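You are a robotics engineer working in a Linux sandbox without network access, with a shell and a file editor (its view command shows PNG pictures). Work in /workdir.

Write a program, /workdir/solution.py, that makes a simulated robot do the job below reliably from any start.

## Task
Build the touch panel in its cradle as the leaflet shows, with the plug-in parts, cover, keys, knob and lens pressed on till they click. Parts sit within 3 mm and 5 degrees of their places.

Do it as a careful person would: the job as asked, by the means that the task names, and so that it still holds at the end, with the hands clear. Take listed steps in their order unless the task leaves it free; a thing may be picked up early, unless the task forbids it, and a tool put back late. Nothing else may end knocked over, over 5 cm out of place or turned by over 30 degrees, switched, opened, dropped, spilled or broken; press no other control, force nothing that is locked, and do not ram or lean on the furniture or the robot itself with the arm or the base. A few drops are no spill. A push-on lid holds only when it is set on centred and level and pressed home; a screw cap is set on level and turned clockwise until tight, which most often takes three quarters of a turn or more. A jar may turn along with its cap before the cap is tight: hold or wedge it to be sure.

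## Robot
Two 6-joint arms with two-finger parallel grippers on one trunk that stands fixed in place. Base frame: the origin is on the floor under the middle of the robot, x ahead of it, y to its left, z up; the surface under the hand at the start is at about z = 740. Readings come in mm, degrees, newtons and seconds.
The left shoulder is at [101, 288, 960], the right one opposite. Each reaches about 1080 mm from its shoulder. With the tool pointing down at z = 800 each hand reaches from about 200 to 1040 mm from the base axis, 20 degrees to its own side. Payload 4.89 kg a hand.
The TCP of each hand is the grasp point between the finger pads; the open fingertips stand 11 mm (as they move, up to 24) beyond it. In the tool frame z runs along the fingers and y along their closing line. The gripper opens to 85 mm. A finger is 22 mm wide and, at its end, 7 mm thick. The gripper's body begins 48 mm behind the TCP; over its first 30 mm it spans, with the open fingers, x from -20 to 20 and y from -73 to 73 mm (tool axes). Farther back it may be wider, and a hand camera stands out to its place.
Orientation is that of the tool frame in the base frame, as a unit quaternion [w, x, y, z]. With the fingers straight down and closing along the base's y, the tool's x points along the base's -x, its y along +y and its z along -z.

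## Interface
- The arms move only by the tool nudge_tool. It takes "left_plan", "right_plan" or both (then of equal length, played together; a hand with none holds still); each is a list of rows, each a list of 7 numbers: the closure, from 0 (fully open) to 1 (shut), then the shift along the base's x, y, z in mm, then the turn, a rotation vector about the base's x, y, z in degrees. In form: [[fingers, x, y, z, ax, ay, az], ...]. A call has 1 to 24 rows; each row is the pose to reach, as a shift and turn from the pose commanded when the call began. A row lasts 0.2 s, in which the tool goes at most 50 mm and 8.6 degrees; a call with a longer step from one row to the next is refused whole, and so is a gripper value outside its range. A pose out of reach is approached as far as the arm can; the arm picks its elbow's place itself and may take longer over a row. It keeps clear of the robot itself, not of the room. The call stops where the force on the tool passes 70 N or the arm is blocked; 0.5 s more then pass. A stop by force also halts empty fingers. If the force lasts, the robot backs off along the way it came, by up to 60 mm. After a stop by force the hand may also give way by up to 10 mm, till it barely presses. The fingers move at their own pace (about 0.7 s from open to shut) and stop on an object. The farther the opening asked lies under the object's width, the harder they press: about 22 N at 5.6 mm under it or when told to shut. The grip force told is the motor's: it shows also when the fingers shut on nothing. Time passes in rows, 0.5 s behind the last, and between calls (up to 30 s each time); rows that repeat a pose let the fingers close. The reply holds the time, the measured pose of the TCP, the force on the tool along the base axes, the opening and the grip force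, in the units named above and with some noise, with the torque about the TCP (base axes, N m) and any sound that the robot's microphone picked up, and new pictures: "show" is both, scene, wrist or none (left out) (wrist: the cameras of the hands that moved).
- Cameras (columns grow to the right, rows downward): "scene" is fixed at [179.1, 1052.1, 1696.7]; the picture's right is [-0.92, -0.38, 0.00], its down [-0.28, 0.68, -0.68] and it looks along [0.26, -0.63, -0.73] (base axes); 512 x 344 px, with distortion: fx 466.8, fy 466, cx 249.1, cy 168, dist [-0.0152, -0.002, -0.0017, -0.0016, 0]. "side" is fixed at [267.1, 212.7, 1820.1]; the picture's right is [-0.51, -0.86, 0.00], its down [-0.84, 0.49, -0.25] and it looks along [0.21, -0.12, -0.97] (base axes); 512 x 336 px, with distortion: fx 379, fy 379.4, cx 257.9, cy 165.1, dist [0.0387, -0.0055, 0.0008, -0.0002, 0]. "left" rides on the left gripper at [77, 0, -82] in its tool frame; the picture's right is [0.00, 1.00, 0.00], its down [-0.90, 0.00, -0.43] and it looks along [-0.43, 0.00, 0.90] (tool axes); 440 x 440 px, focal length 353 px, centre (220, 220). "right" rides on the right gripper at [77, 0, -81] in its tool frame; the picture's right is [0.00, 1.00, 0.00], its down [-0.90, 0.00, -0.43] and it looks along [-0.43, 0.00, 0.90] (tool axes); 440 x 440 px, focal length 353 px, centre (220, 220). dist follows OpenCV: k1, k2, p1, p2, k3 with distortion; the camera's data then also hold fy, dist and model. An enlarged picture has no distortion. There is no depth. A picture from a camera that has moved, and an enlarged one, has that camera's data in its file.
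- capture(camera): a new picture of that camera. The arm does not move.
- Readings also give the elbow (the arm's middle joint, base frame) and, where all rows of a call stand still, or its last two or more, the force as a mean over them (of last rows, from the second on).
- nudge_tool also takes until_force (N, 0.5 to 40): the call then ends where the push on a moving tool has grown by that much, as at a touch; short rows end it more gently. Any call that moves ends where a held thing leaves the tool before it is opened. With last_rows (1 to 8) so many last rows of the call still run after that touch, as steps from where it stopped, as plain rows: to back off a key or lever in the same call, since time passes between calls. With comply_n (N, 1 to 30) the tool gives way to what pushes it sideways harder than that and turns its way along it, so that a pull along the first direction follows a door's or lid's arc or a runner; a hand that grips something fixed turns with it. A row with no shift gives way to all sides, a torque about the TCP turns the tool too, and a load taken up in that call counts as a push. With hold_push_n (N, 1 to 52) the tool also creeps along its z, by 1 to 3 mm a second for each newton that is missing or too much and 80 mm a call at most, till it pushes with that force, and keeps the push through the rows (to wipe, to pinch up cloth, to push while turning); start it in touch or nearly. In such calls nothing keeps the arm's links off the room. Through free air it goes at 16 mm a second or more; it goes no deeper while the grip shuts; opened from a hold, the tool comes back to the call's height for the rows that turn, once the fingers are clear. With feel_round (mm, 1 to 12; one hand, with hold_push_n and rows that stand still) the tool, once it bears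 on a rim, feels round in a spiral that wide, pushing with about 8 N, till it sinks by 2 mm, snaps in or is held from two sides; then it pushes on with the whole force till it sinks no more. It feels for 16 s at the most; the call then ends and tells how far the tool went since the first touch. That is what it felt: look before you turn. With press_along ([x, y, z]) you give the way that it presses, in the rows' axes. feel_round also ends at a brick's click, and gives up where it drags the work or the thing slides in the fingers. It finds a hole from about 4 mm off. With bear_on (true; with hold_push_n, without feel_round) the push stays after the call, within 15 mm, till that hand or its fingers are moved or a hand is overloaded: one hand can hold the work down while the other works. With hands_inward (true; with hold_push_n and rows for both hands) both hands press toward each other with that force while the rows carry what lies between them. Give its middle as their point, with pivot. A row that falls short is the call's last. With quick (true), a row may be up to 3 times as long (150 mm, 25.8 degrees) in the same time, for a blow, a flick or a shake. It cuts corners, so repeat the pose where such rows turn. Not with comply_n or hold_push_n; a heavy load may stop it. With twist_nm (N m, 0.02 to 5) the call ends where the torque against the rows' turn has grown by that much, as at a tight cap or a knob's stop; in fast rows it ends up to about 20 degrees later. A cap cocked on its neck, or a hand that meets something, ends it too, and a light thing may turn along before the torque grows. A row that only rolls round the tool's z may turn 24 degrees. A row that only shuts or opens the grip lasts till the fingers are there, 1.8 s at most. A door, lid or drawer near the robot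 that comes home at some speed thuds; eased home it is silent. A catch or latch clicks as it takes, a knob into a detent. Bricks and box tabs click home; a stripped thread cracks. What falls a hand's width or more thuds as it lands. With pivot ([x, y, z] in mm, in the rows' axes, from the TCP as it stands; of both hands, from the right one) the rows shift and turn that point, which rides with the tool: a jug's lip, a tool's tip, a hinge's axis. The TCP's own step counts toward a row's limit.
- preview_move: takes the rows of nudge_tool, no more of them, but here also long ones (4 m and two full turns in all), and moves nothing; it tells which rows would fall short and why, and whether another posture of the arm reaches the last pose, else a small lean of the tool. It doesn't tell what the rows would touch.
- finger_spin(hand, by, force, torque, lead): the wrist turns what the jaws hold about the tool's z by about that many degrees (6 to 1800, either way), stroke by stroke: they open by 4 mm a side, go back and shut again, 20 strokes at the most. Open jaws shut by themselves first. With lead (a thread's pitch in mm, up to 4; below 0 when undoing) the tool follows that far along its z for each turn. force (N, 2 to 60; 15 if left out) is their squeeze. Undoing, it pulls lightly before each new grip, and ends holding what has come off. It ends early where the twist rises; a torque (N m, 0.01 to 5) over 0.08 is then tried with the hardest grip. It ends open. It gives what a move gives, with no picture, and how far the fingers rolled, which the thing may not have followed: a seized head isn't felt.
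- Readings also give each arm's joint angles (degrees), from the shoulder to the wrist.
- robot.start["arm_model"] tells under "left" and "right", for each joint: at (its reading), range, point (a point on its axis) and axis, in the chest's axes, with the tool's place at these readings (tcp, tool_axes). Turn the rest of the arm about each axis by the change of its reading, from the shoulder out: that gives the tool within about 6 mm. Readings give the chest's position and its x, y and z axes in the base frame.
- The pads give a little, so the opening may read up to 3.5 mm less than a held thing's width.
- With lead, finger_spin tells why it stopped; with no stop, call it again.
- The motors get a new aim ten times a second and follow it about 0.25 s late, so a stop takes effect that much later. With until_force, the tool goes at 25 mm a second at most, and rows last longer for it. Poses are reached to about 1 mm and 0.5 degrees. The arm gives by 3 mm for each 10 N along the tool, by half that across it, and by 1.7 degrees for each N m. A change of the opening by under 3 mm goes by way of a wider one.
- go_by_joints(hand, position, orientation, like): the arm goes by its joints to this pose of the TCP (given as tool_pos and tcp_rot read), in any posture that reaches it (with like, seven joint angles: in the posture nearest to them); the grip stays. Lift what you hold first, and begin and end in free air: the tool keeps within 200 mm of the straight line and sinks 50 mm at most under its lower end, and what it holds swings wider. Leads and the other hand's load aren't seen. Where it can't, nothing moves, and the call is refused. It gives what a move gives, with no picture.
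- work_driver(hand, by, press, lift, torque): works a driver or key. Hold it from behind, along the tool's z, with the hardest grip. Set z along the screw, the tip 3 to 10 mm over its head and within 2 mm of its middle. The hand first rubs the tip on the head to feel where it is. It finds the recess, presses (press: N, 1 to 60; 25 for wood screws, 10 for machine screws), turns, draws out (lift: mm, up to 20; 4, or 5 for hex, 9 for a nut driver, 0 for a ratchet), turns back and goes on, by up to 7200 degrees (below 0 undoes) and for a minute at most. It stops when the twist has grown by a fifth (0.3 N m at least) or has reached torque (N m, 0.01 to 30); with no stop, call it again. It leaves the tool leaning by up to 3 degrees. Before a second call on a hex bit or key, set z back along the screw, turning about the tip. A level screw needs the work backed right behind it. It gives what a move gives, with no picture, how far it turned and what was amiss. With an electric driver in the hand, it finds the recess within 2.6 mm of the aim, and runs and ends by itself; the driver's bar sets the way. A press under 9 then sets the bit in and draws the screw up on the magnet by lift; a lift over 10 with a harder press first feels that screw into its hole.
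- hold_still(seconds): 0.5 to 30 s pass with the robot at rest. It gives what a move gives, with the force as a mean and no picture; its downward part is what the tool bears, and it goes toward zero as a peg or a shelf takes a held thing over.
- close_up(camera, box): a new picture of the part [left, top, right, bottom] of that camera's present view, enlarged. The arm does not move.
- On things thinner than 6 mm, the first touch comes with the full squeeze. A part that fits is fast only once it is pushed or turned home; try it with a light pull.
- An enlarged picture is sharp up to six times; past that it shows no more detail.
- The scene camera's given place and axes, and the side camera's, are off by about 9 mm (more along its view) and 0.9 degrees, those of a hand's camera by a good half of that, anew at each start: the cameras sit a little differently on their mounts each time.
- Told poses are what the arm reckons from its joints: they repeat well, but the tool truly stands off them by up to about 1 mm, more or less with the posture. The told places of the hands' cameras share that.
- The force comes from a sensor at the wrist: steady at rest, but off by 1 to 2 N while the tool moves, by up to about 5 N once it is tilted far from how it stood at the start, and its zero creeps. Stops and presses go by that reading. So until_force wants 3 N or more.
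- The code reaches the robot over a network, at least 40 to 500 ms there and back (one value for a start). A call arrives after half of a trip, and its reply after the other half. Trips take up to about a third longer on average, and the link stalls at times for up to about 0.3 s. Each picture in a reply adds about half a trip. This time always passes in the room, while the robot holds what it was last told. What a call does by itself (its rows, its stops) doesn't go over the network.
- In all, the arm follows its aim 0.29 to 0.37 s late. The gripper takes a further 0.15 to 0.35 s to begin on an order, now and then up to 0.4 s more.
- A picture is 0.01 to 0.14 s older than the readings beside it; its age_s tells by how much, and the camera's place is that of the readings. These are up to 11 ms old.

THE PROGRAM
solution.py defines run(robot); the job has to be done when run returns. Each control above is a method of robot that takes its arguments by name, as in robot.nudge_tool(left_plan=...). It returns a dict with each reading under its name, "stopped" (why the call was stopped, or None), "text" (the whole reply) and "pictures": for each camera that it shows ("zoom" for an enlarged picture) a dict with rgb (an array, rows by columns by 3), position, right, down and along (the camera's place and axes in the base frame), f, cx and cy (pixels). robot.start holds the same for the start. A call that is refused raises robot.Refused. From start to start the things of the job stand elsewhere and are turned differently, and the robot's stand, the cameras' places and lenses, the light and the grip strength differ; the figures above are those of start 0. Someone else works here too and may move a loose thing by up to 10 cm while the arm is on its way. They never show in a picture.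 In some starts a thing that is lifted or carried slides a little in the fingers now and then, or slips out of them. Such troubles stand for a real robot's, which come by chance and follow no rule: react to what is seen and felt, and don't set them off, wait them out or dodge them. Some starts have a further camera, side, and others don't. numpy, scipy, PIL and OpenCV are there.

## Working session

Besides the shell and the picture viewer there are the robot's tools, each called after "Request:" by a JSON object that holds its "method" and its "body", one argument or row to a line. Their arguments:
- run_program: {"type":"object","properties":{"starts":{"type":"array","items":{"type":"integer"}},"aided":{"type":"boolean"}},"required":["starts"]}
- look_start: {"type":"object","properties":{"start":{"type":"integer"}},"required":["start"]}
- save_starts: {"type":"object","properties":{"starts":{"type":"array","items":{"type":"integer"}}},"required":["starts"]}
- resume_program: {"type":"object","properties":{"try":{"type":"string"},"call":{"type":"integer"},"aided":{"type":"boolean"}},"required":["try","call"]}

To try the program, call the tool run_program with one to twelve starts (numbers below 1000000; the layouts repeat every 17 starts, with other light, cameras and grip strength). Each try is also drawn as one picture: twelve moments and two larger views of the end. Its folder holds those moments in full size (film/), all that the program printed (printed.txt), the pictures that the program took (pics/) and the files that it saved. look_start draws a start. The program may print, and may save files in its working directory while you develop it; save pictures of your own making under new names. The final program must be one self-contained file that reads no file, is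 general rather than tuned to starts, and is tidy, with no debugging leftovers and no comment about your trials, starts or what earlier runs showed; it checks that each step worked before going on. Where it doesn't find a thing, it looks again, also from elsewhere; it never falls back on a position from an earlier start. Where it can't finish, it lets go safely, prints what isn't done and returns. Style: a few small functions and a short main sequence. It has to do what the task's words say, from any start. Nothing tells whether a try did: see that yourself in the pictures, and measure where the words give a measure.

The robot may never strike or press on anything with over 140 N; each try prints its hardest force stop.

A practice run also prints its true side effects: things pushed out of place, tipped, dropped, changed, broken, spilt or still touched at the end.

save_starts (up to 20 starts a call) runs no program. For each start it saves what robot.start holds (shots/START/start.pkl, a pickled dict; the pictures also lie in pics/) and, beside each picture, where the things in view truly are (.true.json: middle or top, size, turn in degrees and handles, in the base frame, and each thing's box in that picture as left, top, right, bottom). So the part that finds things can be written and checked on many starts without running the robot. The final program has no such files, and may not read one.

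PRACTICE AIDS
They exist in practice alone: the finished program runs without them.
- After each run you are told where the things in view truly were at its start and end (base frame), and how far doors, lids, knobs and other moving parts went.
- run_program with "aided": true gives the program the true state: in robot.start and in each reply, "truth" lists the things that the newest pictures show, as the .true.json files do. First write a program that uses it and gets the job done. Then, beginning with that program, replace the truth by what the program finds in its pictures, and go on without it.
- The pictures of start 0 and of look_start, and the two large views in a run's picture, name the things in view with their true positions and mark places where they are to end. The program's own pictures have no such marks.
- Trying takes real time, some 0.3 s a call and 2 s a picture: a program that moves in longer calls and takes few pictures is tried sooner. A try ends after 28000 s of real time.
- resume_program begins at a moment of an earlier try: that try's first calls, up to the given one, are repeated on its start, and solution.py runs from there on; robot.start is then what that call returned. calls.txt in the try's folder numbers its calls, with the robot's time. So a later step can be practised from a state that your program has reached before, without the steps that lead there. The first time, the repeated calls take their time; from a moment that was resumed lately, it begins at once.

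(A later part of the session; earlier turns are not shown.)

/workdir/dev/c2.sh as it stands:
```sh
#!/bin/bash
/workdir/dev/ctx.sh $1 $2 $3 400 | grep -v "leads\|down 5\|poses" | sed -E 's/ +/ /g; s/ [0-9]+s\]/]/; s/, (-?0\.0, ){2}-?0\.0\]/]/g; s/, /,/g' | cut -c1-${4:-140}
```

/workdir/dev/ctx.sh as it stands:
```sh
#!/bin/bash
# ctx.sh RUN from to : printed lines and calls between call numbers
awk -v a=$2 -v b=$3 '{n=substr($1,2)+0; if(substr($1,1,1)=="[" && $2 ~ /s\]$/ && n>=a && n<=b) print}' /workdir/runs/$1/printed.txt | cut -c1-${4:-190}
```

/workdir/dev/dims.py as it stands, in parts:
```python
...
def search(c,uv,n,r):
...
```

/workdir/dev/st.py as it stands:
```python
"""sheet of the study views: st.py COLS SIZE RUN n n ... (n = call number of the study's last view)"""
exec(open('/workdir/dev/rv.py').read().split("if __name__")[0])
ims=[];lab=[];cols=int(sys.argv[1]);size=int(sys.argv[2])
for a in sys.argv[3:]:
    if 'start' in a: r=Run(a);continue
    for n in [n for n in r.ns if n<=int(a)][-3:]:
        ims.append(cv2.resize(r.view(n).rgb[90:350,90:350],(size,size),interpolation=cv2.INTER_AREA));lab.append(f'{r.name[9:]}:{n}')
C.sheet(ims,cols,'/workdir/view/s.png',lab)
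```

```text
truly, at the start (base frame, mm): back shell middle [703.0, 249.0, 761.0], turned -113.0 degrees; circuit board middle [515.0, 222.0, 747.0], turned -83.0 degrees; spacer middle [590.0, -242.0, 751.0], turned -37.0 degrees; spacer middle [455.0, 12.0, 751.0], turned -98.0 degrees; spacer middle [722.0, 95.0, 751.0], turned -63.0 degrees; spacer middle [469.0, 71.0, 751.0], turned -177.0 degrees; display carrier middle [431.0, -438.0, 746.0], turned 87.0 degrees; display module middle [641.0, 405.0, 751.0], turned -5.0 degrees; cover glass middle [726.0, -398.0, 746.0], turned -5.0 degrees; relay middle [604.0, 125.0, 748.0], turned -6.0 degrees; relay middle [409.0, 184.0, 748.0], turned 122.0 degrees; terminal block middle [541.0, -254.0, 748.0], turned 174.0 degrees; buzzer middle [480.0, -320.0, 747.0], turned 96.0 degrees; front cover middle [689.0, -222.0, 768.0], turned -79.0 degrees; green key cap middle [415.0, 37.0, 748.0], turned -179.0 degrees; yellow key cap middle [500.0, -171.0, 748.0], turned 85.0 degrees
truly, at the end (base frame, mm): back shell middle [610.0, 0.0, 771.0], turned -90.0 degrees; circuit board middle [610.0, 0.0, 767.0], turned -90.0 degrees; spacer middle [653.0, 72.0, 773.0], turned -36.0 degrees; spacer middle [653.0, -72.0, 773.0], turned -99.0 degrees; spacer middle [568.0, 72.0, 773.0], turned -51.0 degrees; spacer middle [569.0, -72.0, 773.0], turned -125.0 degrees; display carrier middle [611.0, 0.0, 790.0], turned -90.0 degrees; display module middle [625.0, 12.0, 790.0], turned -90.0 degrees; cover glass middle [625.0, 12.0, 795.0], turned 90.0 degrees; relay middle [629.0, 44.0, 770.0], turned 90.0 degrees; relay middle [591.0, 44.0, 770.0], turned 90.0 degrees; terminal block middle [591.0, -46.0, 770.0], turned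 -89.0 degrees; buzzer middle [629.0, -46.0, 769.0], turned -173.0 degrees; front cover middle [610.0, 0.0, 786.0], turned -90.0 degrees; green key cap middle [578.0, 54.0, 804.0], turned -180.0 degrees; yellow key cap middle [577.0, 24.0, 804.0], turned 90.0 degrees
58 1314s] CHECK knob [ 0.19  0.13 -0.2   0.03 -0.02  0.  ] 0.99 0.94
[759 1319s] RESULT 0 [] 0
The touch panel is built.
[759 1319s] real 1353 cpu 182
=============================================================================================================================================================================================================================================================================================================================================================================================================================================================================================================================================================================================================================================================================================================================================================================================================================================================================================================================================================================================================================================================================================================================================================================================================================================================================================================================================================================================================================================================================================================================================================================================================================================================================================================================================================================================================================================================================================================================================================================================================================================================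=======================================================================================================================
[298] SETBACK it slipped in the fingers
[299] LOST spacer (568.8 72.8 810.7 yaw 0.6 tilt 0.7) 0.0
[521] SETBACK it slipped in the fingers
[522] LOST cover glass (623.7 12.0 803.1 yaw -90.2 tilt 0.1) 42.3
[759] RESULT 0 [] 0
[759] real 1353 cpu 182

start 22: the program ran to its end; ended at 1025 s after 649 calls; force stops 0; side effects: none; picture: runs/021_start22/film.png
truly, at the start (base frame, mm): back shell middle [760.0, 283.0, 761.0], turned -95.0 degrees; circuit board middle [630.0, 285.0, 747.0], turned -90.0 degrees; spacer middle [538.0, 121.0, 751.0], turned -84.0 degrees; spacer middle [496.0, 212.0, 751.0], turned 27.0 degrees; spacer middle [507.0, 345.0, 751.0], turned 147.0 degrees; spacer middle [668.0, -311.0, 751.0], turned 130.0 degrees; display carrier middle [616.0, -159.0, 746.0], turned -91.0 degrees; display module middle [747.0, 443.0, 751.0], turned -6.0 degrees; cover glass middle [745.0, -388.0, 747.0], turned 24.0 degrees; relay middle [474.0, -103.0, 748.0], turned 117.0 degrees; relay middle [531.0, 44.0, 748.0], turned 95.0 degrees; terminal block middle [838.0, 153.0, 748.0], turned -148.0 degrees; buzzer middle [535.0, 218.0, 747.0], turned 144.0 degrees; front cover middle [846.0, -251.0, 768.0], turned -178.0 degrees; green key cap middle [543.0, 169.0, 748.0], turned -173.0 degrees; yellow key cap middle [507.0, -305.0, 748.0], turned -103.0 degrees
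truly, at the end (base frame, mm): back shell middle [710.0, 50.0, 771.0], turned -90.0 degrees; circuit board middle [711.0, 50.0, 767.0], turned -90.0 degrees; spacer middle [668.0, -22.0, 773.0], turned -100.0 degrees; spacer middle [668.0, 123.0, 773.0], turned 87.0 degrees; spacer middle [753.0, 123.0, 773.0], turned -167.0 degrees; spacer middle [753.0, -21.0, 773.0], turned -155.0 degrees; display carrier middle [711.0, 51.0, 790.0], turned -90.0 degrees; display module middle [725.0, 62.0, 790.0], turned -90.0 degrees; cover glass middle [725.0, 63.0, 795.0], turned 90.0 degrees; relay middle [692.0, 94.0, 770.0], turned -90.0 degrees; relay middle [730.0, 94.0, 770.0], turned 90.0 degrees; terminal block middle [692.0, 4.0, 770.0], turned 90.0 degrees; buzzer middle [730.0, 4.0, 769.0], turned 144.0 degrees; front cover middle [710.0, 50.0, 786.0], turned -90.0 degrees; green key cap middle [677.0, 104.0, 804.0], turned -180.0 degrees; yellow key cap middle [677.0, 74.0, 804.0], turned -90.0 degrees
0 1008s] settled [ 0.32 -0.09 15.49  0.03 -0.1   0.04]
[641 1011s] down 5 [-0.28 -0.99  7.59 -0.05 -0.02  0.04] 0
[642 1014s]    >> heard: snap
[642 1014s] down 8 [ 0.02 -1.59  0.39 -0.13 -0.1  -0.12] 1
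[648 1021s] CHECK knob [-0.02 -0.75 -0.63  0.21 -0.1  -0.  ] 1.0 0.99
[649 1025s] RESULT 0 [] 0
The touch panel is built.
[649 1025s] real 1145 cpu 133
====================================================================================================================================================================================================================================================================================================================================================================================================================================================================================================================================================================================================================================================================================================================================================================================================================================================================================================================================================================================================================================================================================================================================================================================================================================================================================================================================================================================================================================================================================================================================================================================================================================================================================================================================================================================================================================================================================================================================================================================================================================================================================================================================================================================
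[649] RESULT 0 [] 0
[649] real 1145 cpu 133

start 25: the program ran to its end; ended at 1158 s after 715 calls; force stops 0; side effects: none; picture: runs/021_start25/film.png
truly, at the start (base frame, mm): back shell middle [627.0, 366.0, 761.0], turned -89.0 degrees; circuit board middle [470.0, 487.0, 747.0], turned -54.0 degrees; spacer middle [370.0, -44.0, 751.0], turned 108.0 degrees; spacer middle [741.0, 220.0, 751.0], turned 139.0 degrees; spacer middle [478.0, 145.0, 751.0], turned 8.0 degrees; spacer middle [762.0, 123.0, 751.0], turned 145.0 degrees; display carrier middle [551.0, -98.0, 746.0], turned -78.0 degrees; display module middle [658.0, 598.0, 743.0], turned -10.0 degrees; cover glass middle [569.0, -254.0, 747.0], turned -17.0 degrees; relay middle [447.0, 140.0, 748.0], turned 79.0 degrees; relay middle [401.0, 232.0, 748.0], turned -128.0 degrees; terminal block middle [603.0, 18.0, 748.0], turned 173.0 degrees; buzzer middle [499.0, 99.0, 747.0], turned 75.0 degrees; front cover middle [712.0, -92.0, 768.0], turned -100.0 degrees; green key cap middle [453.0, 73.0, 748.0], turned -162.0 degrees; yellow key cap middle [478.0, -255.0, 748.0], turned -148.0 degrees
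truly, at the end (base frame, mm): back shell middle [610.0, 150.0, 771.0], turned -90.0 degrees; circuit board middle [610.0, 149.0, 767.0], turned -90.0 degrees; spacer middle [569.0, 222.0, 773.0], turned 112.0 degrees; spacer middle [568.0, 77.0, 773.0], turned 139.0 degrees; spacer middle [653.0, 222.0, 773.0], turned 145.0 degrees; display carrier middle [610.0, 150.0, 790.0], turned -90.0 degrees; display module middle [624.0, 162.0, 790.0], turned -90.0 degrees; cover glass middle [624.0, 162.0, 795.0], turned 90.0 degrees; relay middle [591.0, 193.0, 770.0], turned 90.0 degrees; relay middle [629.0, 193.0, 770.0], turned -90.0 degrees; terminal block middle [591.0, 103.0, 770.0], turned 90.0 degrees; buzzer middle [629.0, 103.0, 769.0], turned 121.0 degrees; front cover middle [610.0, 150.0, 786.0], turned -90.0 degrees; green key cap middle [577.0, 204.0, 804.0], turned 180.0 degrees; yellow key cap middle [577.0, 174.0, 804.0], turned -90.0 degrees; blue key cap middle [577.0, 144.0, 804.0], turned -180.0 degrees
41s] host [ 0.29  0.41 -0.   -0.    0.   -0.  ] 0.87 26
[707 1143s] settled [-0.11 -0.32 15.78  0.31 -0.01 -0.08]
[708 1148s]    >> heard: snap
[708 1148s] down 5 [-0.01 -0.12  0.38  0.23  0.23 -0.08] 1
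[714 1153s] CHECK knob [-0.11 -0.29 -0.87 -0.24  0.37  0.  ] 0.93 0.9
[715 1158s] RESULT 0 [] 0
The touch panel is built.
[715 1158s] real 1268 cpu 179
====================================================================================================================================================================================================================================================================================================================================================================================================================================================================================================================================================================================================================================================================================================================================================================================================================================================================================================================================================================================================================================================================================================================================================================================================================================================================================================================================================================================================================================================================================================================================================================================================================================================================================================================================================================================================================================================================================================================================================================================================================================================================================================================================================================================
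[715] RESULT 0 [] 0
[715] real 1268 cpu 179

start 26: the program ran to its end; ended at 1242 s after 658 calls; force stops 0; side effects: none; picture: runs/021_start26/film.png
truly, at the start (base frame, mm): back shell middle [672.0, 389.0, 761.0], turned -94.0 degrees; circuit board middle [536.0, 387.0, 747.0], turned -88.0 degrees; spacer middle [407.0, 284.0, 751.0], turned 148.0 degrees; spacer middle [412.0, 179.0, 751.0], turned 146.0 degrees; spacer middle [591.0, -33.0, 751.0], turned -19.0 degrees; spacer middle [461.0, 179.0, 751.0], turned -119.0 degrees; display carrier middle [518.0, -89.0, 746.0], turned -91.0 degrees; display module middle [681.0, 553.0, 751.0], turned -3.0 degrees; cover glass middle [715.0, -280.0, 746.0], turned 11.0 degrees; relay middle [453.0, 329.0, 748.0], turned -75.0 degrees; relay middle [489.0, 139.0, 748.0], turned -168.0 degrees; terminal block middle [393.0, 346.0, 748.0], turned 171.0 degrees; buzzer middle [560.0, -276.0, 747.0], turned -176.0 degrees; front cover middle [689.0, -74.0, 768.0], turned -94.0 degrees; green key cap middle [552.0, -318.0, 748.0], turned 82.0 degrees; yellow key cap middle [579.0, -216.0, 748.0], turned 103.0 degrees
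truly, at the end (base frame, mm): back shell middle [610.0, 150.0, 771.0], turned -90.0 degrees; circuit board middle [610.0, 150.0, 767.0], turned -90.0 degrees; spacer middle [568.0, 78.0, 773.0], turned -156.0 degrees; spacer middle [653.0, 78.0, 773.0], turned -155.0 degrees; spacer middle [652.0, 222.0, 773.0], turned -4.0 degrees; spacer middle [568.0, 222.0, 773.0], turned -118.0 degrees; display carrier middle [610.0, 151.0, 790.0], turned -90.0 degrees; display module middle [624.0, 163.0, 790.0], turned -90.0 degrees; cover glass middle [624.0, 162.0, 795.0], turned 90.0 degrees; relay middle [629.0, 194.0, 770.0], turned -90.0 degrees; relay middle [591.0, 194.0, 770.0], turned 90.0 degrees; terminal block middle [591.0, 104.0, 770.0], turned 90.0 degrees; buzzer middle [629.0, 104.0, 769.0], turned -175.0 degrees; front cover middle [610.0, 150.0, 786.0], turned -90.0 degrees; green key cap middle [577.0, 204.0, 804.0], turned 180.0 degrees; yellow key cap middle [577.0, 174.0, 804.0], turned 90.0 degrees
0s] host [ 0.58  0.2  -0.   -0.    0.    0.  ] 0.93 28
[650 1225s] settled [ 0.29 -0.18 15.56 -0.07 -0.16 -0.19]
[651 1230s]    >> heard: snap
[651 1230s] down 5 [ 0.29  0.12  0.26 -0.15 -0.08 -0.19] 1
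[657 1237s] CHECK knob [ 0.82 -0.24 -0.   -0.05  0.14 -0.  ] 0.96 0.94
[658 1242s] RESULT 0 [] 0
The touch panel is built.
[658 1242s] real 1264 cpu 152
====================================================================================================================================================================================================================================================================================================================================================================================================================================================================================================================================================================================================================================================================================================================================================================================================================================================================================================================================================================================================================================================================================================================================================================================================================================================================================================================================================================================================================================================================================================================================================================================================================================================================================================================================================================================================================================================================================================================================================================================================================================================================================================================================================================================
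[658] RESULT 0 [] 0
[658] real 1264 cpu 152

start 27: the program ran to its end; ended at 947 s after 635 calls; force stops 0; side effects: none; picture: runs/021_start27/film.png
truly, at the start (base frame, mm): back shell middle [635.0, 434.0, 761.0], turned -87.0 degrees; circuit board middle [480.0, 459.0, 747.0], turned -84.0 degrees; spacer middle [493.0, 43.0, 751.0], turned -125.0 degrees; spacer middle [506.0, 341.0, 751.0], turned 151.0 degrees; spacer middle [385.0, 283.0, 751.0], turned 42.0 degrees; spacer middle [719.0, 182.0, 751.0], turned -63.0 degrees; display carrier middle [445.0, -184.0, 746.0], turned 75.0 degrees; display module middle [670.0, 627.0, 748.0], turned -18.0 degrees; cover glass middle [597.0, -201.0, 749.0], turned 1.0 degrees; relay middle [345.0, 392.0, 748.0], turned 50.0 degrees; relay middle [328.0, 34.0, 748.0], turned 84.0 degrees; terminal block middle [713.0, 87.0, 748.0], turned 73.0 degrees; buzzer middle [655.0, 164.0, 747.0], turned 161.0 degrees; front cover middle [617.0, -61.0, 768.0], turned -100.0 degrees; green key cap middle [433.0, 102.0, 748.0], turned 35.0 degrees; yellow key cap middle [444.0, 1.0, 748.0], turned 172.0 degrees
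truly, at the end (base frame, mm): back shell middle [560.0, 200.0, 771.0], turned -90.0 degrees; circuit board middle [560.0, 200.0, 767.0], turned -90.0 degrees; spacer middle [602.0, 272.0, 773.0], turned -111.0 degrees; spacer middle [518.0, 272.0, 773.0], turned 152.0 degrees; spacer middle [518.0, 128.0, 773.0], turned 87.0 degrees; spacer middle [602.0, 127.0, 773.0], turned -63.0 degrees; display carrier middle [560.0, 200.0, 790.0], turned -90.0 degrees; display module middle [574.0, 212.0, 790.0], turned -90.0 degrees; cover glass middle [574.0, 212.0, 795.0], turned 90.0 degrees; relay middle [541.0, 244.0, 770.0], turned -90.0 degrees; relay middle [579.0, 244.0, 770.0], turned -90.0 degrees; terminal block middle [542.0, 154.0, 770.0], turned 90.0 degrees; buzzer middle [580.0, 154.0, 769.0], turned 162.0 degrees; front cover middle [560.0, 200.0, 786.0], turned -90.0 degrees; green key cap middle [527.0, 254.0, 804.0], turned 0.0 degrees; yellow key cap middle [527.0, 224.0, 804.0], turned 180.0 degrees
    0.  ] 0.33 11
[627 933s] settled [-0.01 -0.27 15.23  0.06  0.11  0.19]
[628 938s]    >> heard: snap
[628 938s] down 5 [ 0.09 -0.07  0.43  0.14  0.19  0.03] 1
[634 943s] CHECK knob [ 0.42 -0.46 -0.85 -0.28  0.19 -0.  ] 0.95 0.95
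[635 947s] RESULT 0 [] 0
The touch panel is built.
[635 947s] real 1102 cpu 133
====================================================================================================================================================================================================================================================================================================================================================================================================================================================================================================================================================================================================================================================================================================================================================================================================================================================================================================================================================================================================================================================================================================================================================================================================================================================================================================================================================================================================================================================================================================================================================================================================================================================================================================================================================================================================================================================================================================================================================================================================================================================================================================================================================================================
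[76] SETBACK it doesn't lie there any more
[635] RESULT 0 [] 0
[635] real 1102 cpu 133

start 30: the program ran to its end; ended at 1037 s after 648 calls; force stops 0; side effects: none; picture: runs/021_start30/film.png
truly, at the start (base frame, mm): back shell middle [720.0, 335.0, 761.0], turned -90.0 degrees; circuit board middle [585.0, 364.0, 747.0], turned -96.0 degrees; spacer middle [436.0, 164.0, 751.0], turned 101.0 degrees; spacer middle [512.0, -99.0, 751.0], turned -156.0 degrees; spacer middle [523.0, 114.0, 751.0], turned -123.0 degrees; spacer middle [594.0, -313.0, 751.0], turned 156.0 degrees; display carrier middle [618.0, -144.0, 746.0], turned -96.0 degrees; display module middle [642.0, 508.0, 751.0], turned -7.0 degrees; cover glass middle [772.0, -303.0, 746.0], turned -23.0 degrees; relay middle [747.0, 462.0, 748.0], turned -95.0 degrees; relay middle [781.0, 94.0, 748.0], turned 31.0 degrees; terminal block middle [651.0, 221.0, 748.0], turned -18.0 degrees; buzzer middle [530.0, 64.0, 747.0], turned -142.0 degrees; front cover middle [786.0, -126.0, 768.0], turned 62.0 degrees; green key cap middle [451.0, 16.0, 748.0], turned 43.0 degrees; yellow key cap middle [530.0, 14.0, 748.0], turned 141.0 degrees
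truly, at the end (base frame, mm): back shell middle [660.0, 100.0, 771.0], turned -90.0 degrees; circuit board middle [660.0, 100.0, 767.0], turned -90.0 degrees; spacer middle [618.0, 27.0, 773.0], turned 175.0 degrees; spacer middle [618.0, 171.0, 773.0], turned 10.0 degrees; spacer middle [702.0, 171.0, 773.0], turned -122.0 degrees; spacer middle [702.0, 27.0, 773.0], turned 156.0 degrees; display carrier middle [660.0, 100.0, 790.0], turned -90.0 degrees; display module middle [674.0, 111.0, 790.0], turned -90.0 degrees; cover glass middle [674.0, 112.0, 795.0], turned 90.0 degrees; relay middle [679.0, 144.0, 770.0], turned -90.0 degrees; relay middle [641.0, 144.0, 770.0], turned 89.0 degrees; terminal block middle [640.0, 54.0, 770.0], turned 90.0 degrees; buzzer middle [678.0, 54.0, 769.0], turned -142.0 degrees; front cover middle [660.0, 100.0, 786.0], turned -90.0 degrees; green key cap middle [627.0, 154.0, 804.0], turned 89.0 degrees; yellow key cap middle [627.0, 124.0, 804.0], turned 90.0 degrees
0s] host [ 0.17  0.44 -0.    0.    0.   -0.  ] 0.37 11
[640 1023s] settled [-0.06  0.17 14.97 -0.29  0.23 -0.11]
[641 1027s]    >> heard: snap
[641 1027s] down 5 [ 0.34  0.37  0.27 -0.21 -0.01 -0.03] 1
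[647 1033s] CHECK knob [-0.07  0.06 -0.44 -0.31 -0.15 -0.  ] 0.92 0.91
[648 1037s] RESULT 0 [] 0
The touch panel is built.
[648 1037s] real 1158 cpu 147
====================================================================================================================================================================================================================================================================================================================================================================================================================================================================================================================================================================================================================================================================================================================================================================================================================================================================================================================================================================================================================================================================================================================================================================================================================================================================================================================================================================================================================================================================================================================================================================================================================================================================================================================================================================================================================================================================================================================================================================================================================================================================================================================================================================================
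[648] RESULT 0 [] 0
[648] real 1158 cpu 147

start 31: the program ran to its end; ended at 1034 s after 651 calls; force stops 0; side effects: none; picture: runs/021_start31/film.png
truly, at the start (base frame, mm): back shell middle [734.0, 360.0, 761.0], turned -92.0 degrees; circuit board middle [586.0, 323.0, 747.0], turned 104.0 degrees; spacer middle [806.0, 13.0, 751.0], turned -163.0 degrees; spacer middle [806.0, 89.0, 751.0], turned 59.0 degrees; spacer middle [473.0, 152.0, 751.0], turned 165.0 degrees; spacer middle [802.0, 141.0, 751.0], turned -129.0 degrees; display carrier middle [528.0, -353.0, 746.0], turned 1.0 degrees; display module middle [755.0, 531.0, 749.0], turned 9.0 degrees; cover glass middle [780.0, -270.0, 746.0], turned -11.0 degrees; relay middle [541.0, 482.0, 748.0], turned -47.0 degrees; relay middle [445.0, 242.0, 748.0], turned 126.0 degrees; terminal block middle [451.0, 44.0, 748.0], turned -60.0 degrees; buzzer middle [442.0, 337.0, 747.0], turned -177.0 degrees; front cover middle [625.0, -104.0, 768.0], turned -179.0 degrees; green key cap middle [541.0, 93.0, 748.0], turned 63.0 degrees; yellow key cap middle [543.0, 42.0, 748.0], turned 163.0 degrees
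truly, at the end (base frame, mm): back shell middle [660.0, 100.0, 771.0], turned -90.0 degrees; circuit board middle [660.0, 99.0, 767.0], turned -90.0 degrees; display carrier middle [660.0, 100.0, 790.0], turned -90.0 degrees; display module middle [673.0, 112.0, 790.0], turned -90.0 degrees; cover glass middle [674.0, 112.0, 795.0], turned 90.0 degrees; relay middle [679.0, 143.0, 770.0], turned -90.0 degrees; relay middle [641.0, 143.0, 770.0], turned -91.0 degrees; terminal block middle [641.0, 53.0, 770.0], turned -90.0 degrees; buzzer middle [679.0, 53.0, 769.0], turned 122.0 degrees; front cover middle [660.0, 100.0, 786.0], turned -90.0 degrees; green key cap middle [627.0, 154.0, 804.0], turned 0.0 degrees; yellow key cap middle [627.0, 124.0, 804.0], turned 90.0 degrees; blue key cap middle [627.0, 94.0, 804.0], turned -90.0 degrees; red key cap middle [627.0, 64.0, 804.0], turned -90.0 degrees; rotary knob middle [674.0, 36.0, 811.0], turned 166.0 degrees; lamp lens middle [627.0, 36.0, 805.0], turned 128.0 degrees
7s] host [ 0.31  0.2  -0.   -0.    0.    0.  ] 0.83 28
[643 1018s] settled [-0.21 -0.33 15.65  0.08  0.21  0.17]
[644 1023s]    >> heard: snap
[644 1023s] down 5 [-0.01 -0.03  0.05  0.16  0.45  0.01] 1
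[650 1029s] CHECK knob [ 0.27 -0.34 -0.45 -0.18 -0.31  0.  ] 0.95 0.94
[651 1034s] RESULT 0 [] 0
The touch panel is built.
[651 1034s] real 1160 cpu 140
====================================================================================================================================================================================================================================================================================================================================================================================================================================================================================================================================================================================================================================================================================================================================================================================================================================================================================================================================================================================================================================================================================================================================================================================================================================================================================================================================================================================================================================================================================================================================================================================================================================================================================================================================================================================================================================================================================================================================================================================================================================================================================================================================================================================
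[651] RESULT 0 [] 0
[651] real 1160 cpu 140
```

View /workdir/runs/021_start18/film.png

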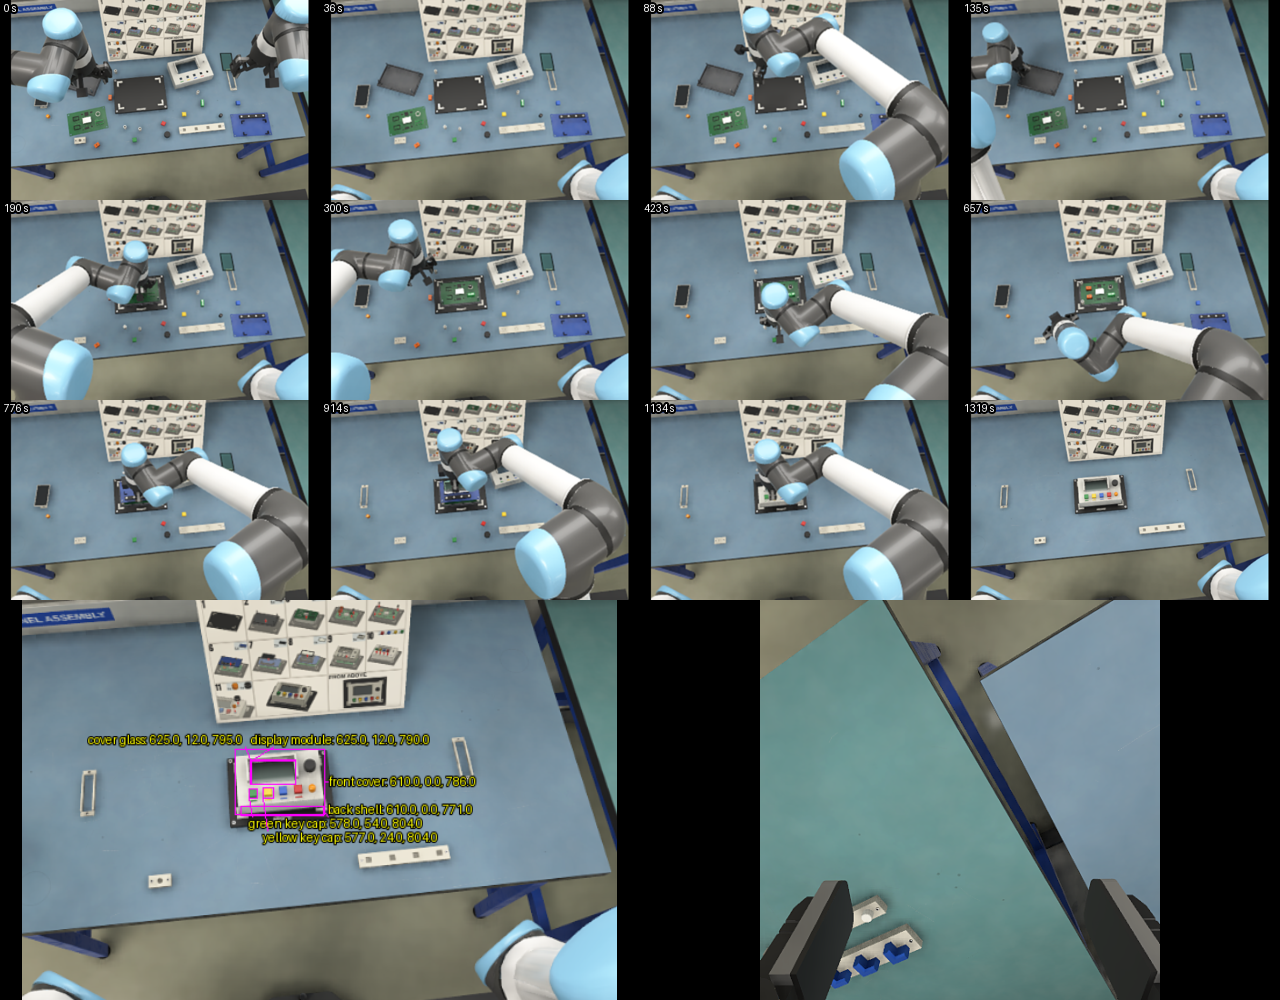

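```bash
cd /workdir; cp -r src src_021; ls view | head -50; for k in "back shell" "terminal block" "display module" "green key cap" "knob"; do awk "/===== $k/,/CHECK/" runs/021_start27/printed.txt | grep "inspect\|hover\|CHECK\|study" | cut -c1-40 | tr '\n' ';'; echo; done
```

```text
a.png
b.png
s.png
scene0.png
scene1.png
side0.png
side1.png
[73 116s] inspect back shell [(0.82, [63;[76 119s] hover [ 0.04  1.73  0.01 -0.  ;[82 125s] inspect back shell [(0.91, [70;[85 128s] hover [-0.93  0.49  0.04 -0.  ;[103 154s] CHECK back shell [ 0.05  0.16;
[155 227s] inspect terminal block [(1.0,;[158 230s] hover [-0.21  0.09 -0.05 -0. ;[177 256s] CHECK terminal block [ 0.12  ;
[373 532s] inspect display module [(0.75;[383 548s] study display module 0.81 (66;[388 564s] hover [-0.52  0.33  0.25 -0. ;[410 596s] CHECK display module [-0.5  -;
[481 737s] inspect green key cap [(0.87,;[485 742s] hover [ 0.46  0.16  0.02 -0. ;[503 766s] CHECK green key cap [ 0.33 -0;
[612 915s] inspect knob [(0.82, [360.3, ;[616 919s] hover [-0.32  0.41 -0.02 -0. ;[634 943s] CHECK knob [ 0.42 -0.46 -0.85;
```

```bash
cd /workdir && python3 dev/rv.py 4 350 021_start27 82 103 158 177 373 388 485 634
```

```text
(no output)
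```

View /workdir/view/s.png

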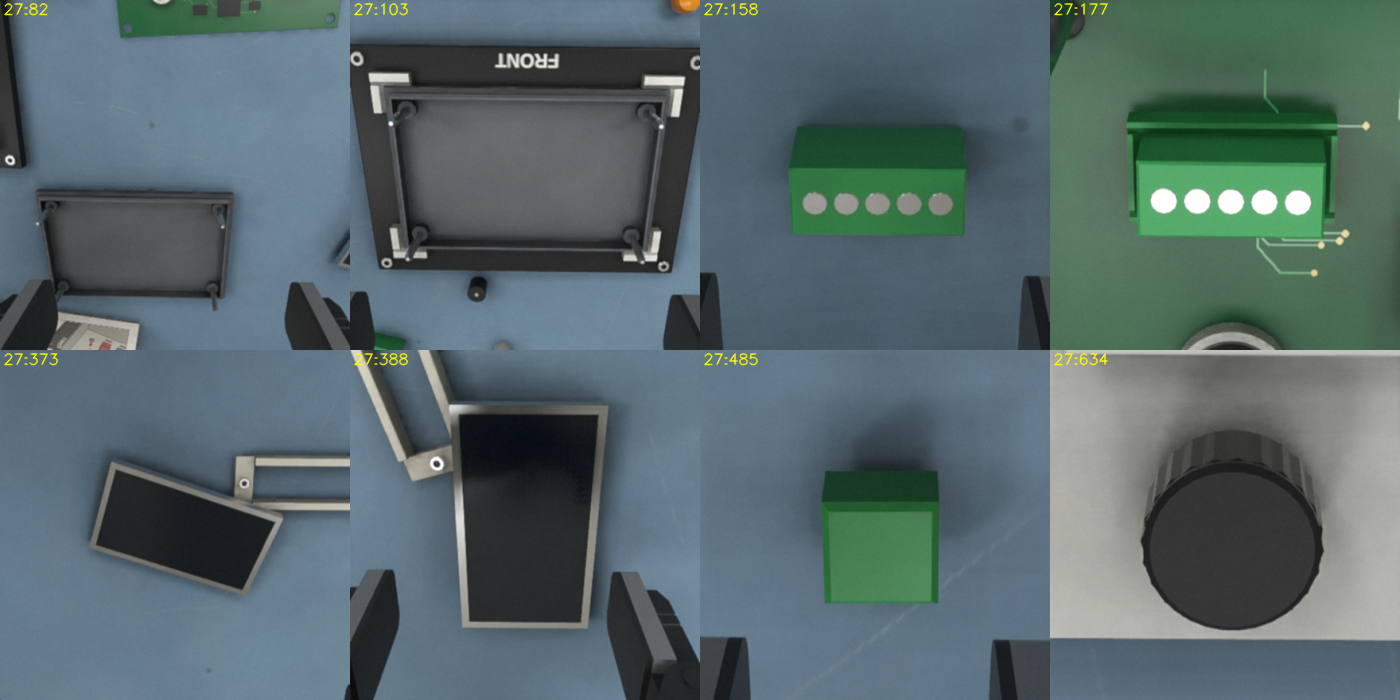

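```bash
cd /workdir && cat > dev/press.py <<'P'
import glob,re,collections,sys
st=collections.defaultdict(list);ck=collections.defaultdict(list)
for f in sorted(sum((glob.glob(f'/workdir/runs/{a}*/printed.txt') for a in sys.argv[1:]),[])):
    kind=None;seq=[];name=f.split('start')[1].split('/')[0]
    for l in open(f):
        m=re.search(r'===== (.*)',l)
        if m or 'RESULT' in l:
            if kind and seq: st[kind.split()[-1]].append((name,' '.join(seq)))
            kind=m.group(1) if m else None;seq=[]
        m=re.search(r'\] down (\d+) \[(.*)\] (-?\d)',l)
        if m: seq.append(f"{m.group(1)}:{float(m.group(2).split()[2]):.1f}"+('*' if m.group(3)=='1' else ''))
        m=re.search(r'CHECK (.*) \[(.*)\] ([\d.]+)',l)
        if m:
            o=list(map(float,m.group(2).split()))
            if float(m.group(3))<0.6 or (o[0]**2+o[1]**2)**.5>1.6 or abs(o[2])>2.3 or sum(x*x for x in o[3:])**.5>2: ck[m.group(1)].append((name,o,m.group(3)))
        if 'heard: pop' in l: ck['pop'].append((name,kind))
for k,v in st.items():
    one=[float(s.split(':')[1].strip('*')) for _,s in v if ' ' not in s]
    print(k,len(v),'single:',len(one),(min(one),max(one)) if one else '', [f'{n}> {s}' for n,s in v if ' ' in s])
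print(dict(ck))
P
python3 dev/press.py 021; grep -h "rub" runs/021*/printed.txt | awk '{printf "%s ", $NF}'; echo; dev/c2.sh 021_start18 285 345 | grep -v "held\|settled\|host"; dev/c2.sh 021_start18 510 565
```

```text
shell 12 single: 10 (-0.1, 2.9) ['26> 5:4.7 8:0.9', '31> 5:5.8 8:3.6']
board 12 single: 12 (-0.5, 0.4) []
buzzer 12 single: 12 (-0.2, 0.4) []
block 12 single: 7 (-0.3, 0.5) ['15> 5:3.2 8:-0.1*', '22> 5:3.9 8:0.2*', '25> 5:3.5 8:0.1*', '27> 5:3.3 8:-0.0*', '31> 5:2.9 8:0.3*']
relay 24 single: 24 (-0.5, 1.9) []
spacer 48 single: 48 (-0.7, 0.3) []
carrier 12 single: 12 (-0.4, 0.7) []
module 12 single: 12 (0.1, 1.2) []
glass 12 single: 12 (-0.9, 0.1) []
cover 12 single: 6 (0.0, 0.6) ['11> 5:1.0 8:0.2*', '15> 5:3.9 8:0.6*', '17> 5:1.5 8:0.2*', '18> 5:1.2 8:0.1*', '22> 5:1.6 8:0.4*', '27> 5:3.4 8:0.2*']
cap 48 single: 44 (-0.1, 2.0) ['15> 5:4.4 8:0.6*', '22> 5:3.8 8:0.8*', '22> 5:5.3 8:5.3 5:0.4*', '27> 5:4.5 8:0.4*']
lens 12 single: 12 (0.2, 0.5) []
knob 12 single: 11 (0.1, 0.4) ['22> 5:7.6 8:0.4*']
{'spacer': [('11', [0.26, -0.43, -0.16, -1.04, -0.76, -0.0], '0.52')], 'cover glass': [('11', [1.17, -1.67, 0.22, -0.14, 0.27, 0.02], '0.78')], 'display module': [('12', [0.54, -0.76, -1.36, -1.48, 0.19, -0.17], '0.53')], 'buzzer': [('22', [-1.62, -0.16, 0.69, -0.09, 0.45, 0.0], '0.97')]}
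-5.6 -13.7 -0.0 -0.1 0.3 -0.1 -4.2 -10.0 0.0 -0.4 -0.0 -0.2 -0.1 -0.2 -0.3 -0.4 0.4 0.3 -0.0 -0.2 -3.0 -9.3 -0.2 -0.3 -0.0 -0.2 -3.1 -9.0 -0.0 -0.2 -0.2 -0.3 -3.6 -9.4 0.0 -0.4 
[287] inspect spacer [(0.97,[469.8,70.8])]
[288] grasp left 0.07 (469.8 70.8 776.6 yaw -15.0 tilt 0.0) (568.9 72.9 798.2 yaw 0.3 tilt 0.1) 12 0
[291] hover [-0.54 0.45 0.01 -0. -0. -0. ] 0.99 0.99
[293] gripped 11.7 12 [-0.12 0.32 -0.32 0.36 0.07 0.17]
[294] ref [-0.5 0.3 0. -0. 0. -0. ] 0.79
[298] SETBACK it slipped in the fingers
[299] LOST spacer (568.8 72.8 810.7 yaw 0.6 tilt 0.7) 0.0
[311] study spacer 0.52 (553.2 71.4 754.6 yaw -89.8 tilt 93.7) 6.9
[321] search [(0.64,[611.0,3.0,764.0]),(0.64,[611.0,-7.0,762.0]),(0.64,[406.0,78.0,737.0]),(0.64,[436.0,235.0,742.0]),(0.64,[436.0,263.0,739
[331] study spacer 0.92 (723.1 96.3 740.0 yaw -11.7 tilt 0.0) -0.2
[332] grasp left 0.05 (723.1 96.3 776.6 yaw -11.7 tilt 0.0) (568.9 72.9 798.2 yaw 0.3 tilt 0.1) 12 0
[334] hover [-0.48 -0.18 0.01 0. -0. -0. ] 0.95 0.95
[336] gripped 12.0 12 [ 0.31 -0.07 -0.12 0.14 0.22 -0.19]
[337] ref [-0.44 0.04 0. 0. 0. 0. ] 0.81
[510] gripped 54.0 54 [-0.48 -0.11 0.02 0.03 0.04 -0.17]
[511] ref [-0.05 0.36 -0. -0. 0. 0.04] 0.78
[514] held [([0.2,0.0,-0.5,-0.2,-0.4,-0.0],0.76),([0.2,0.0,-0.4,-0.2,-0.4,-0.0],0.76)]
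[516] held [([-0.1,-0.1,-0.0,-0.2,-0.1,0.0],0.83),([-0.1,-0.1,-0.0,-0.2,-0.1,0.0],0.83)]
[518] held [([0.4,-0.1,-0.9,-0.0,-0.8,-0.1],0.89),([0.4,-0.1,-0.9,-0.0,-0.8,-0.1],0.89)]
[518] host [-0.47 -0.28 -0.03 0. -0. -0.03] 0.86 386
[521] >> stopped in row 2 (right hand): the held thing left the tool; the commanded pose is now the measured one
[521] SETBACK it slipped in the fingers
[522] LOST cover glass (623.7 12.0 803.1 yaw -90.2 tilt 0.1) 42.3
[536] study cover glass 0.63 (625.5 13.0 793.9 yaw -89.6 tilt 0.0) 53.6
[537] grasp left 27.43 (625.5 13.0 812.7 yaw -89.6 tilt 0.0) (624.8 12.8 812.8 yaw -89.6 tilt 0.1) 54 0
[541] hover [-0.13 0.51 0.06 -0. -0. -0.09] 0.83 0.79
[543] gripped 54.0 54 [-0.17 -0.15 -0.69 0.24 -0.08 0.12]
[544] ref [-0.39 -0.25 0. 0. -0. 0.09] 0.66
[547] held [([-0.5,0.1,0.1,0.4,-0.2,0.2],0.78),([-0.2,0.2,-0.4,0.3,-0.6,0.1],0.71)]
[549] held [([-0.4,-0.0,-0.0,0.3,-0.3,0.1],0.75),([-0.2,0.1,-0.5,0.3,-0.6,-0.0],0.68)]
[551] held [([-0.3,-0.1,-0.1,0.2,-0.4,0.0],0.87),([-0.1,-0.0,-0.6,0.2,-0.8,-0.1],0.78)]
[551] host [ 0.61 0.55 0. -0. -0. 0.09] 0.62 453
[555] settled [-0.37 0.49 9.13 -0.26 -0.1 -0.29]
[562] rub from -0.1
[564] rub to -0.2
```

```bash
cd /workdir && dev/c2.sh 021_start18 346 440 170 | grep -v "held\|settled\|host\|ref"; dev/ctx.sh 021_start18 311 311; python3 dev/st.py 3 400 021_start18 311
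```

```text
[355] CHECK spacer [ 0.04 -0.11 1.13 -0.03 -0.12 -0. ] 0.97 0.97
[355] ===== spacer
[365] study spacer 0.89 (398.2 73.6 746.0 yaw -151.7 tilt 91.0) -0.6
[369] grasp right 0.47 (426.9 89.1 763.5 yaw 28.3 tilt 56.0) (463.2 155.0 772.6 yaw 30.0 tilt 35.0) 12 0
[373] hover [ 0.06 0.54 -0. 0. -0. 0. ] 0.92 0.92
[374] touch [-0.4 0.3 0.8 -0.2 -0.1 0. ]
[376] gripped 11.1 12 [-0.37 0.53 -0.13 0.26 -0.1 -0.11]
[398] study spacer 0.93 (479.8 165.1 740.4 yaw 12.3 tilt 0.0) 0.1
[399] grasp left 0.06 (479.8 165.1 776.6 yaw -2.7 tilt 0.0) (569.5 -71.1 798.1 yaw 0.3 tilt 0.1) 12 0
[402] hover [-0.68 -0.15 0.01 -0. -0. -0. ] 1.0 1.0
[404] gripped 11.7 12 [-0.16 -0.04 -0.12 -0.34 0.01 -0.03]
[424] CHECK spacer [-0.23 -0.27 1.22 -0.06 -0.18 -0. ] 0.98 0.98
[424] ===== display carrier
[428] inspect display carrier [(0.92,[431.4,-438.2])]
[429] grasp right 0.83 (464.2 -444.7 769.0 yaw -92.7 tilt 0.0) (577.9 5.7 812.2 yaw 89.9 tilt 0.0) 14 0
[432] hover [ 0.27 0.19 -0.31 0. 0. -0.12] 0.94 0.94
[434] gripped 14.1 14 [-0.32 -0.05 0.02 0.08 -0.08 0.1 ]
[311 500s] poses spacer [(11.9, 0.52, 94, 1), (9.9, 0.43, 83, 1), (9.8, 0.45, 89, -1), (9.8, 0.44, 98, -1), (9.7, 0.43, 83, 1), (9.6, 0.44, 98, -1)]
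[311 500s] study spacer 0.52 (553.2 71.4 754.6 yaw -89.8 tilt 93.7) 6.9
```

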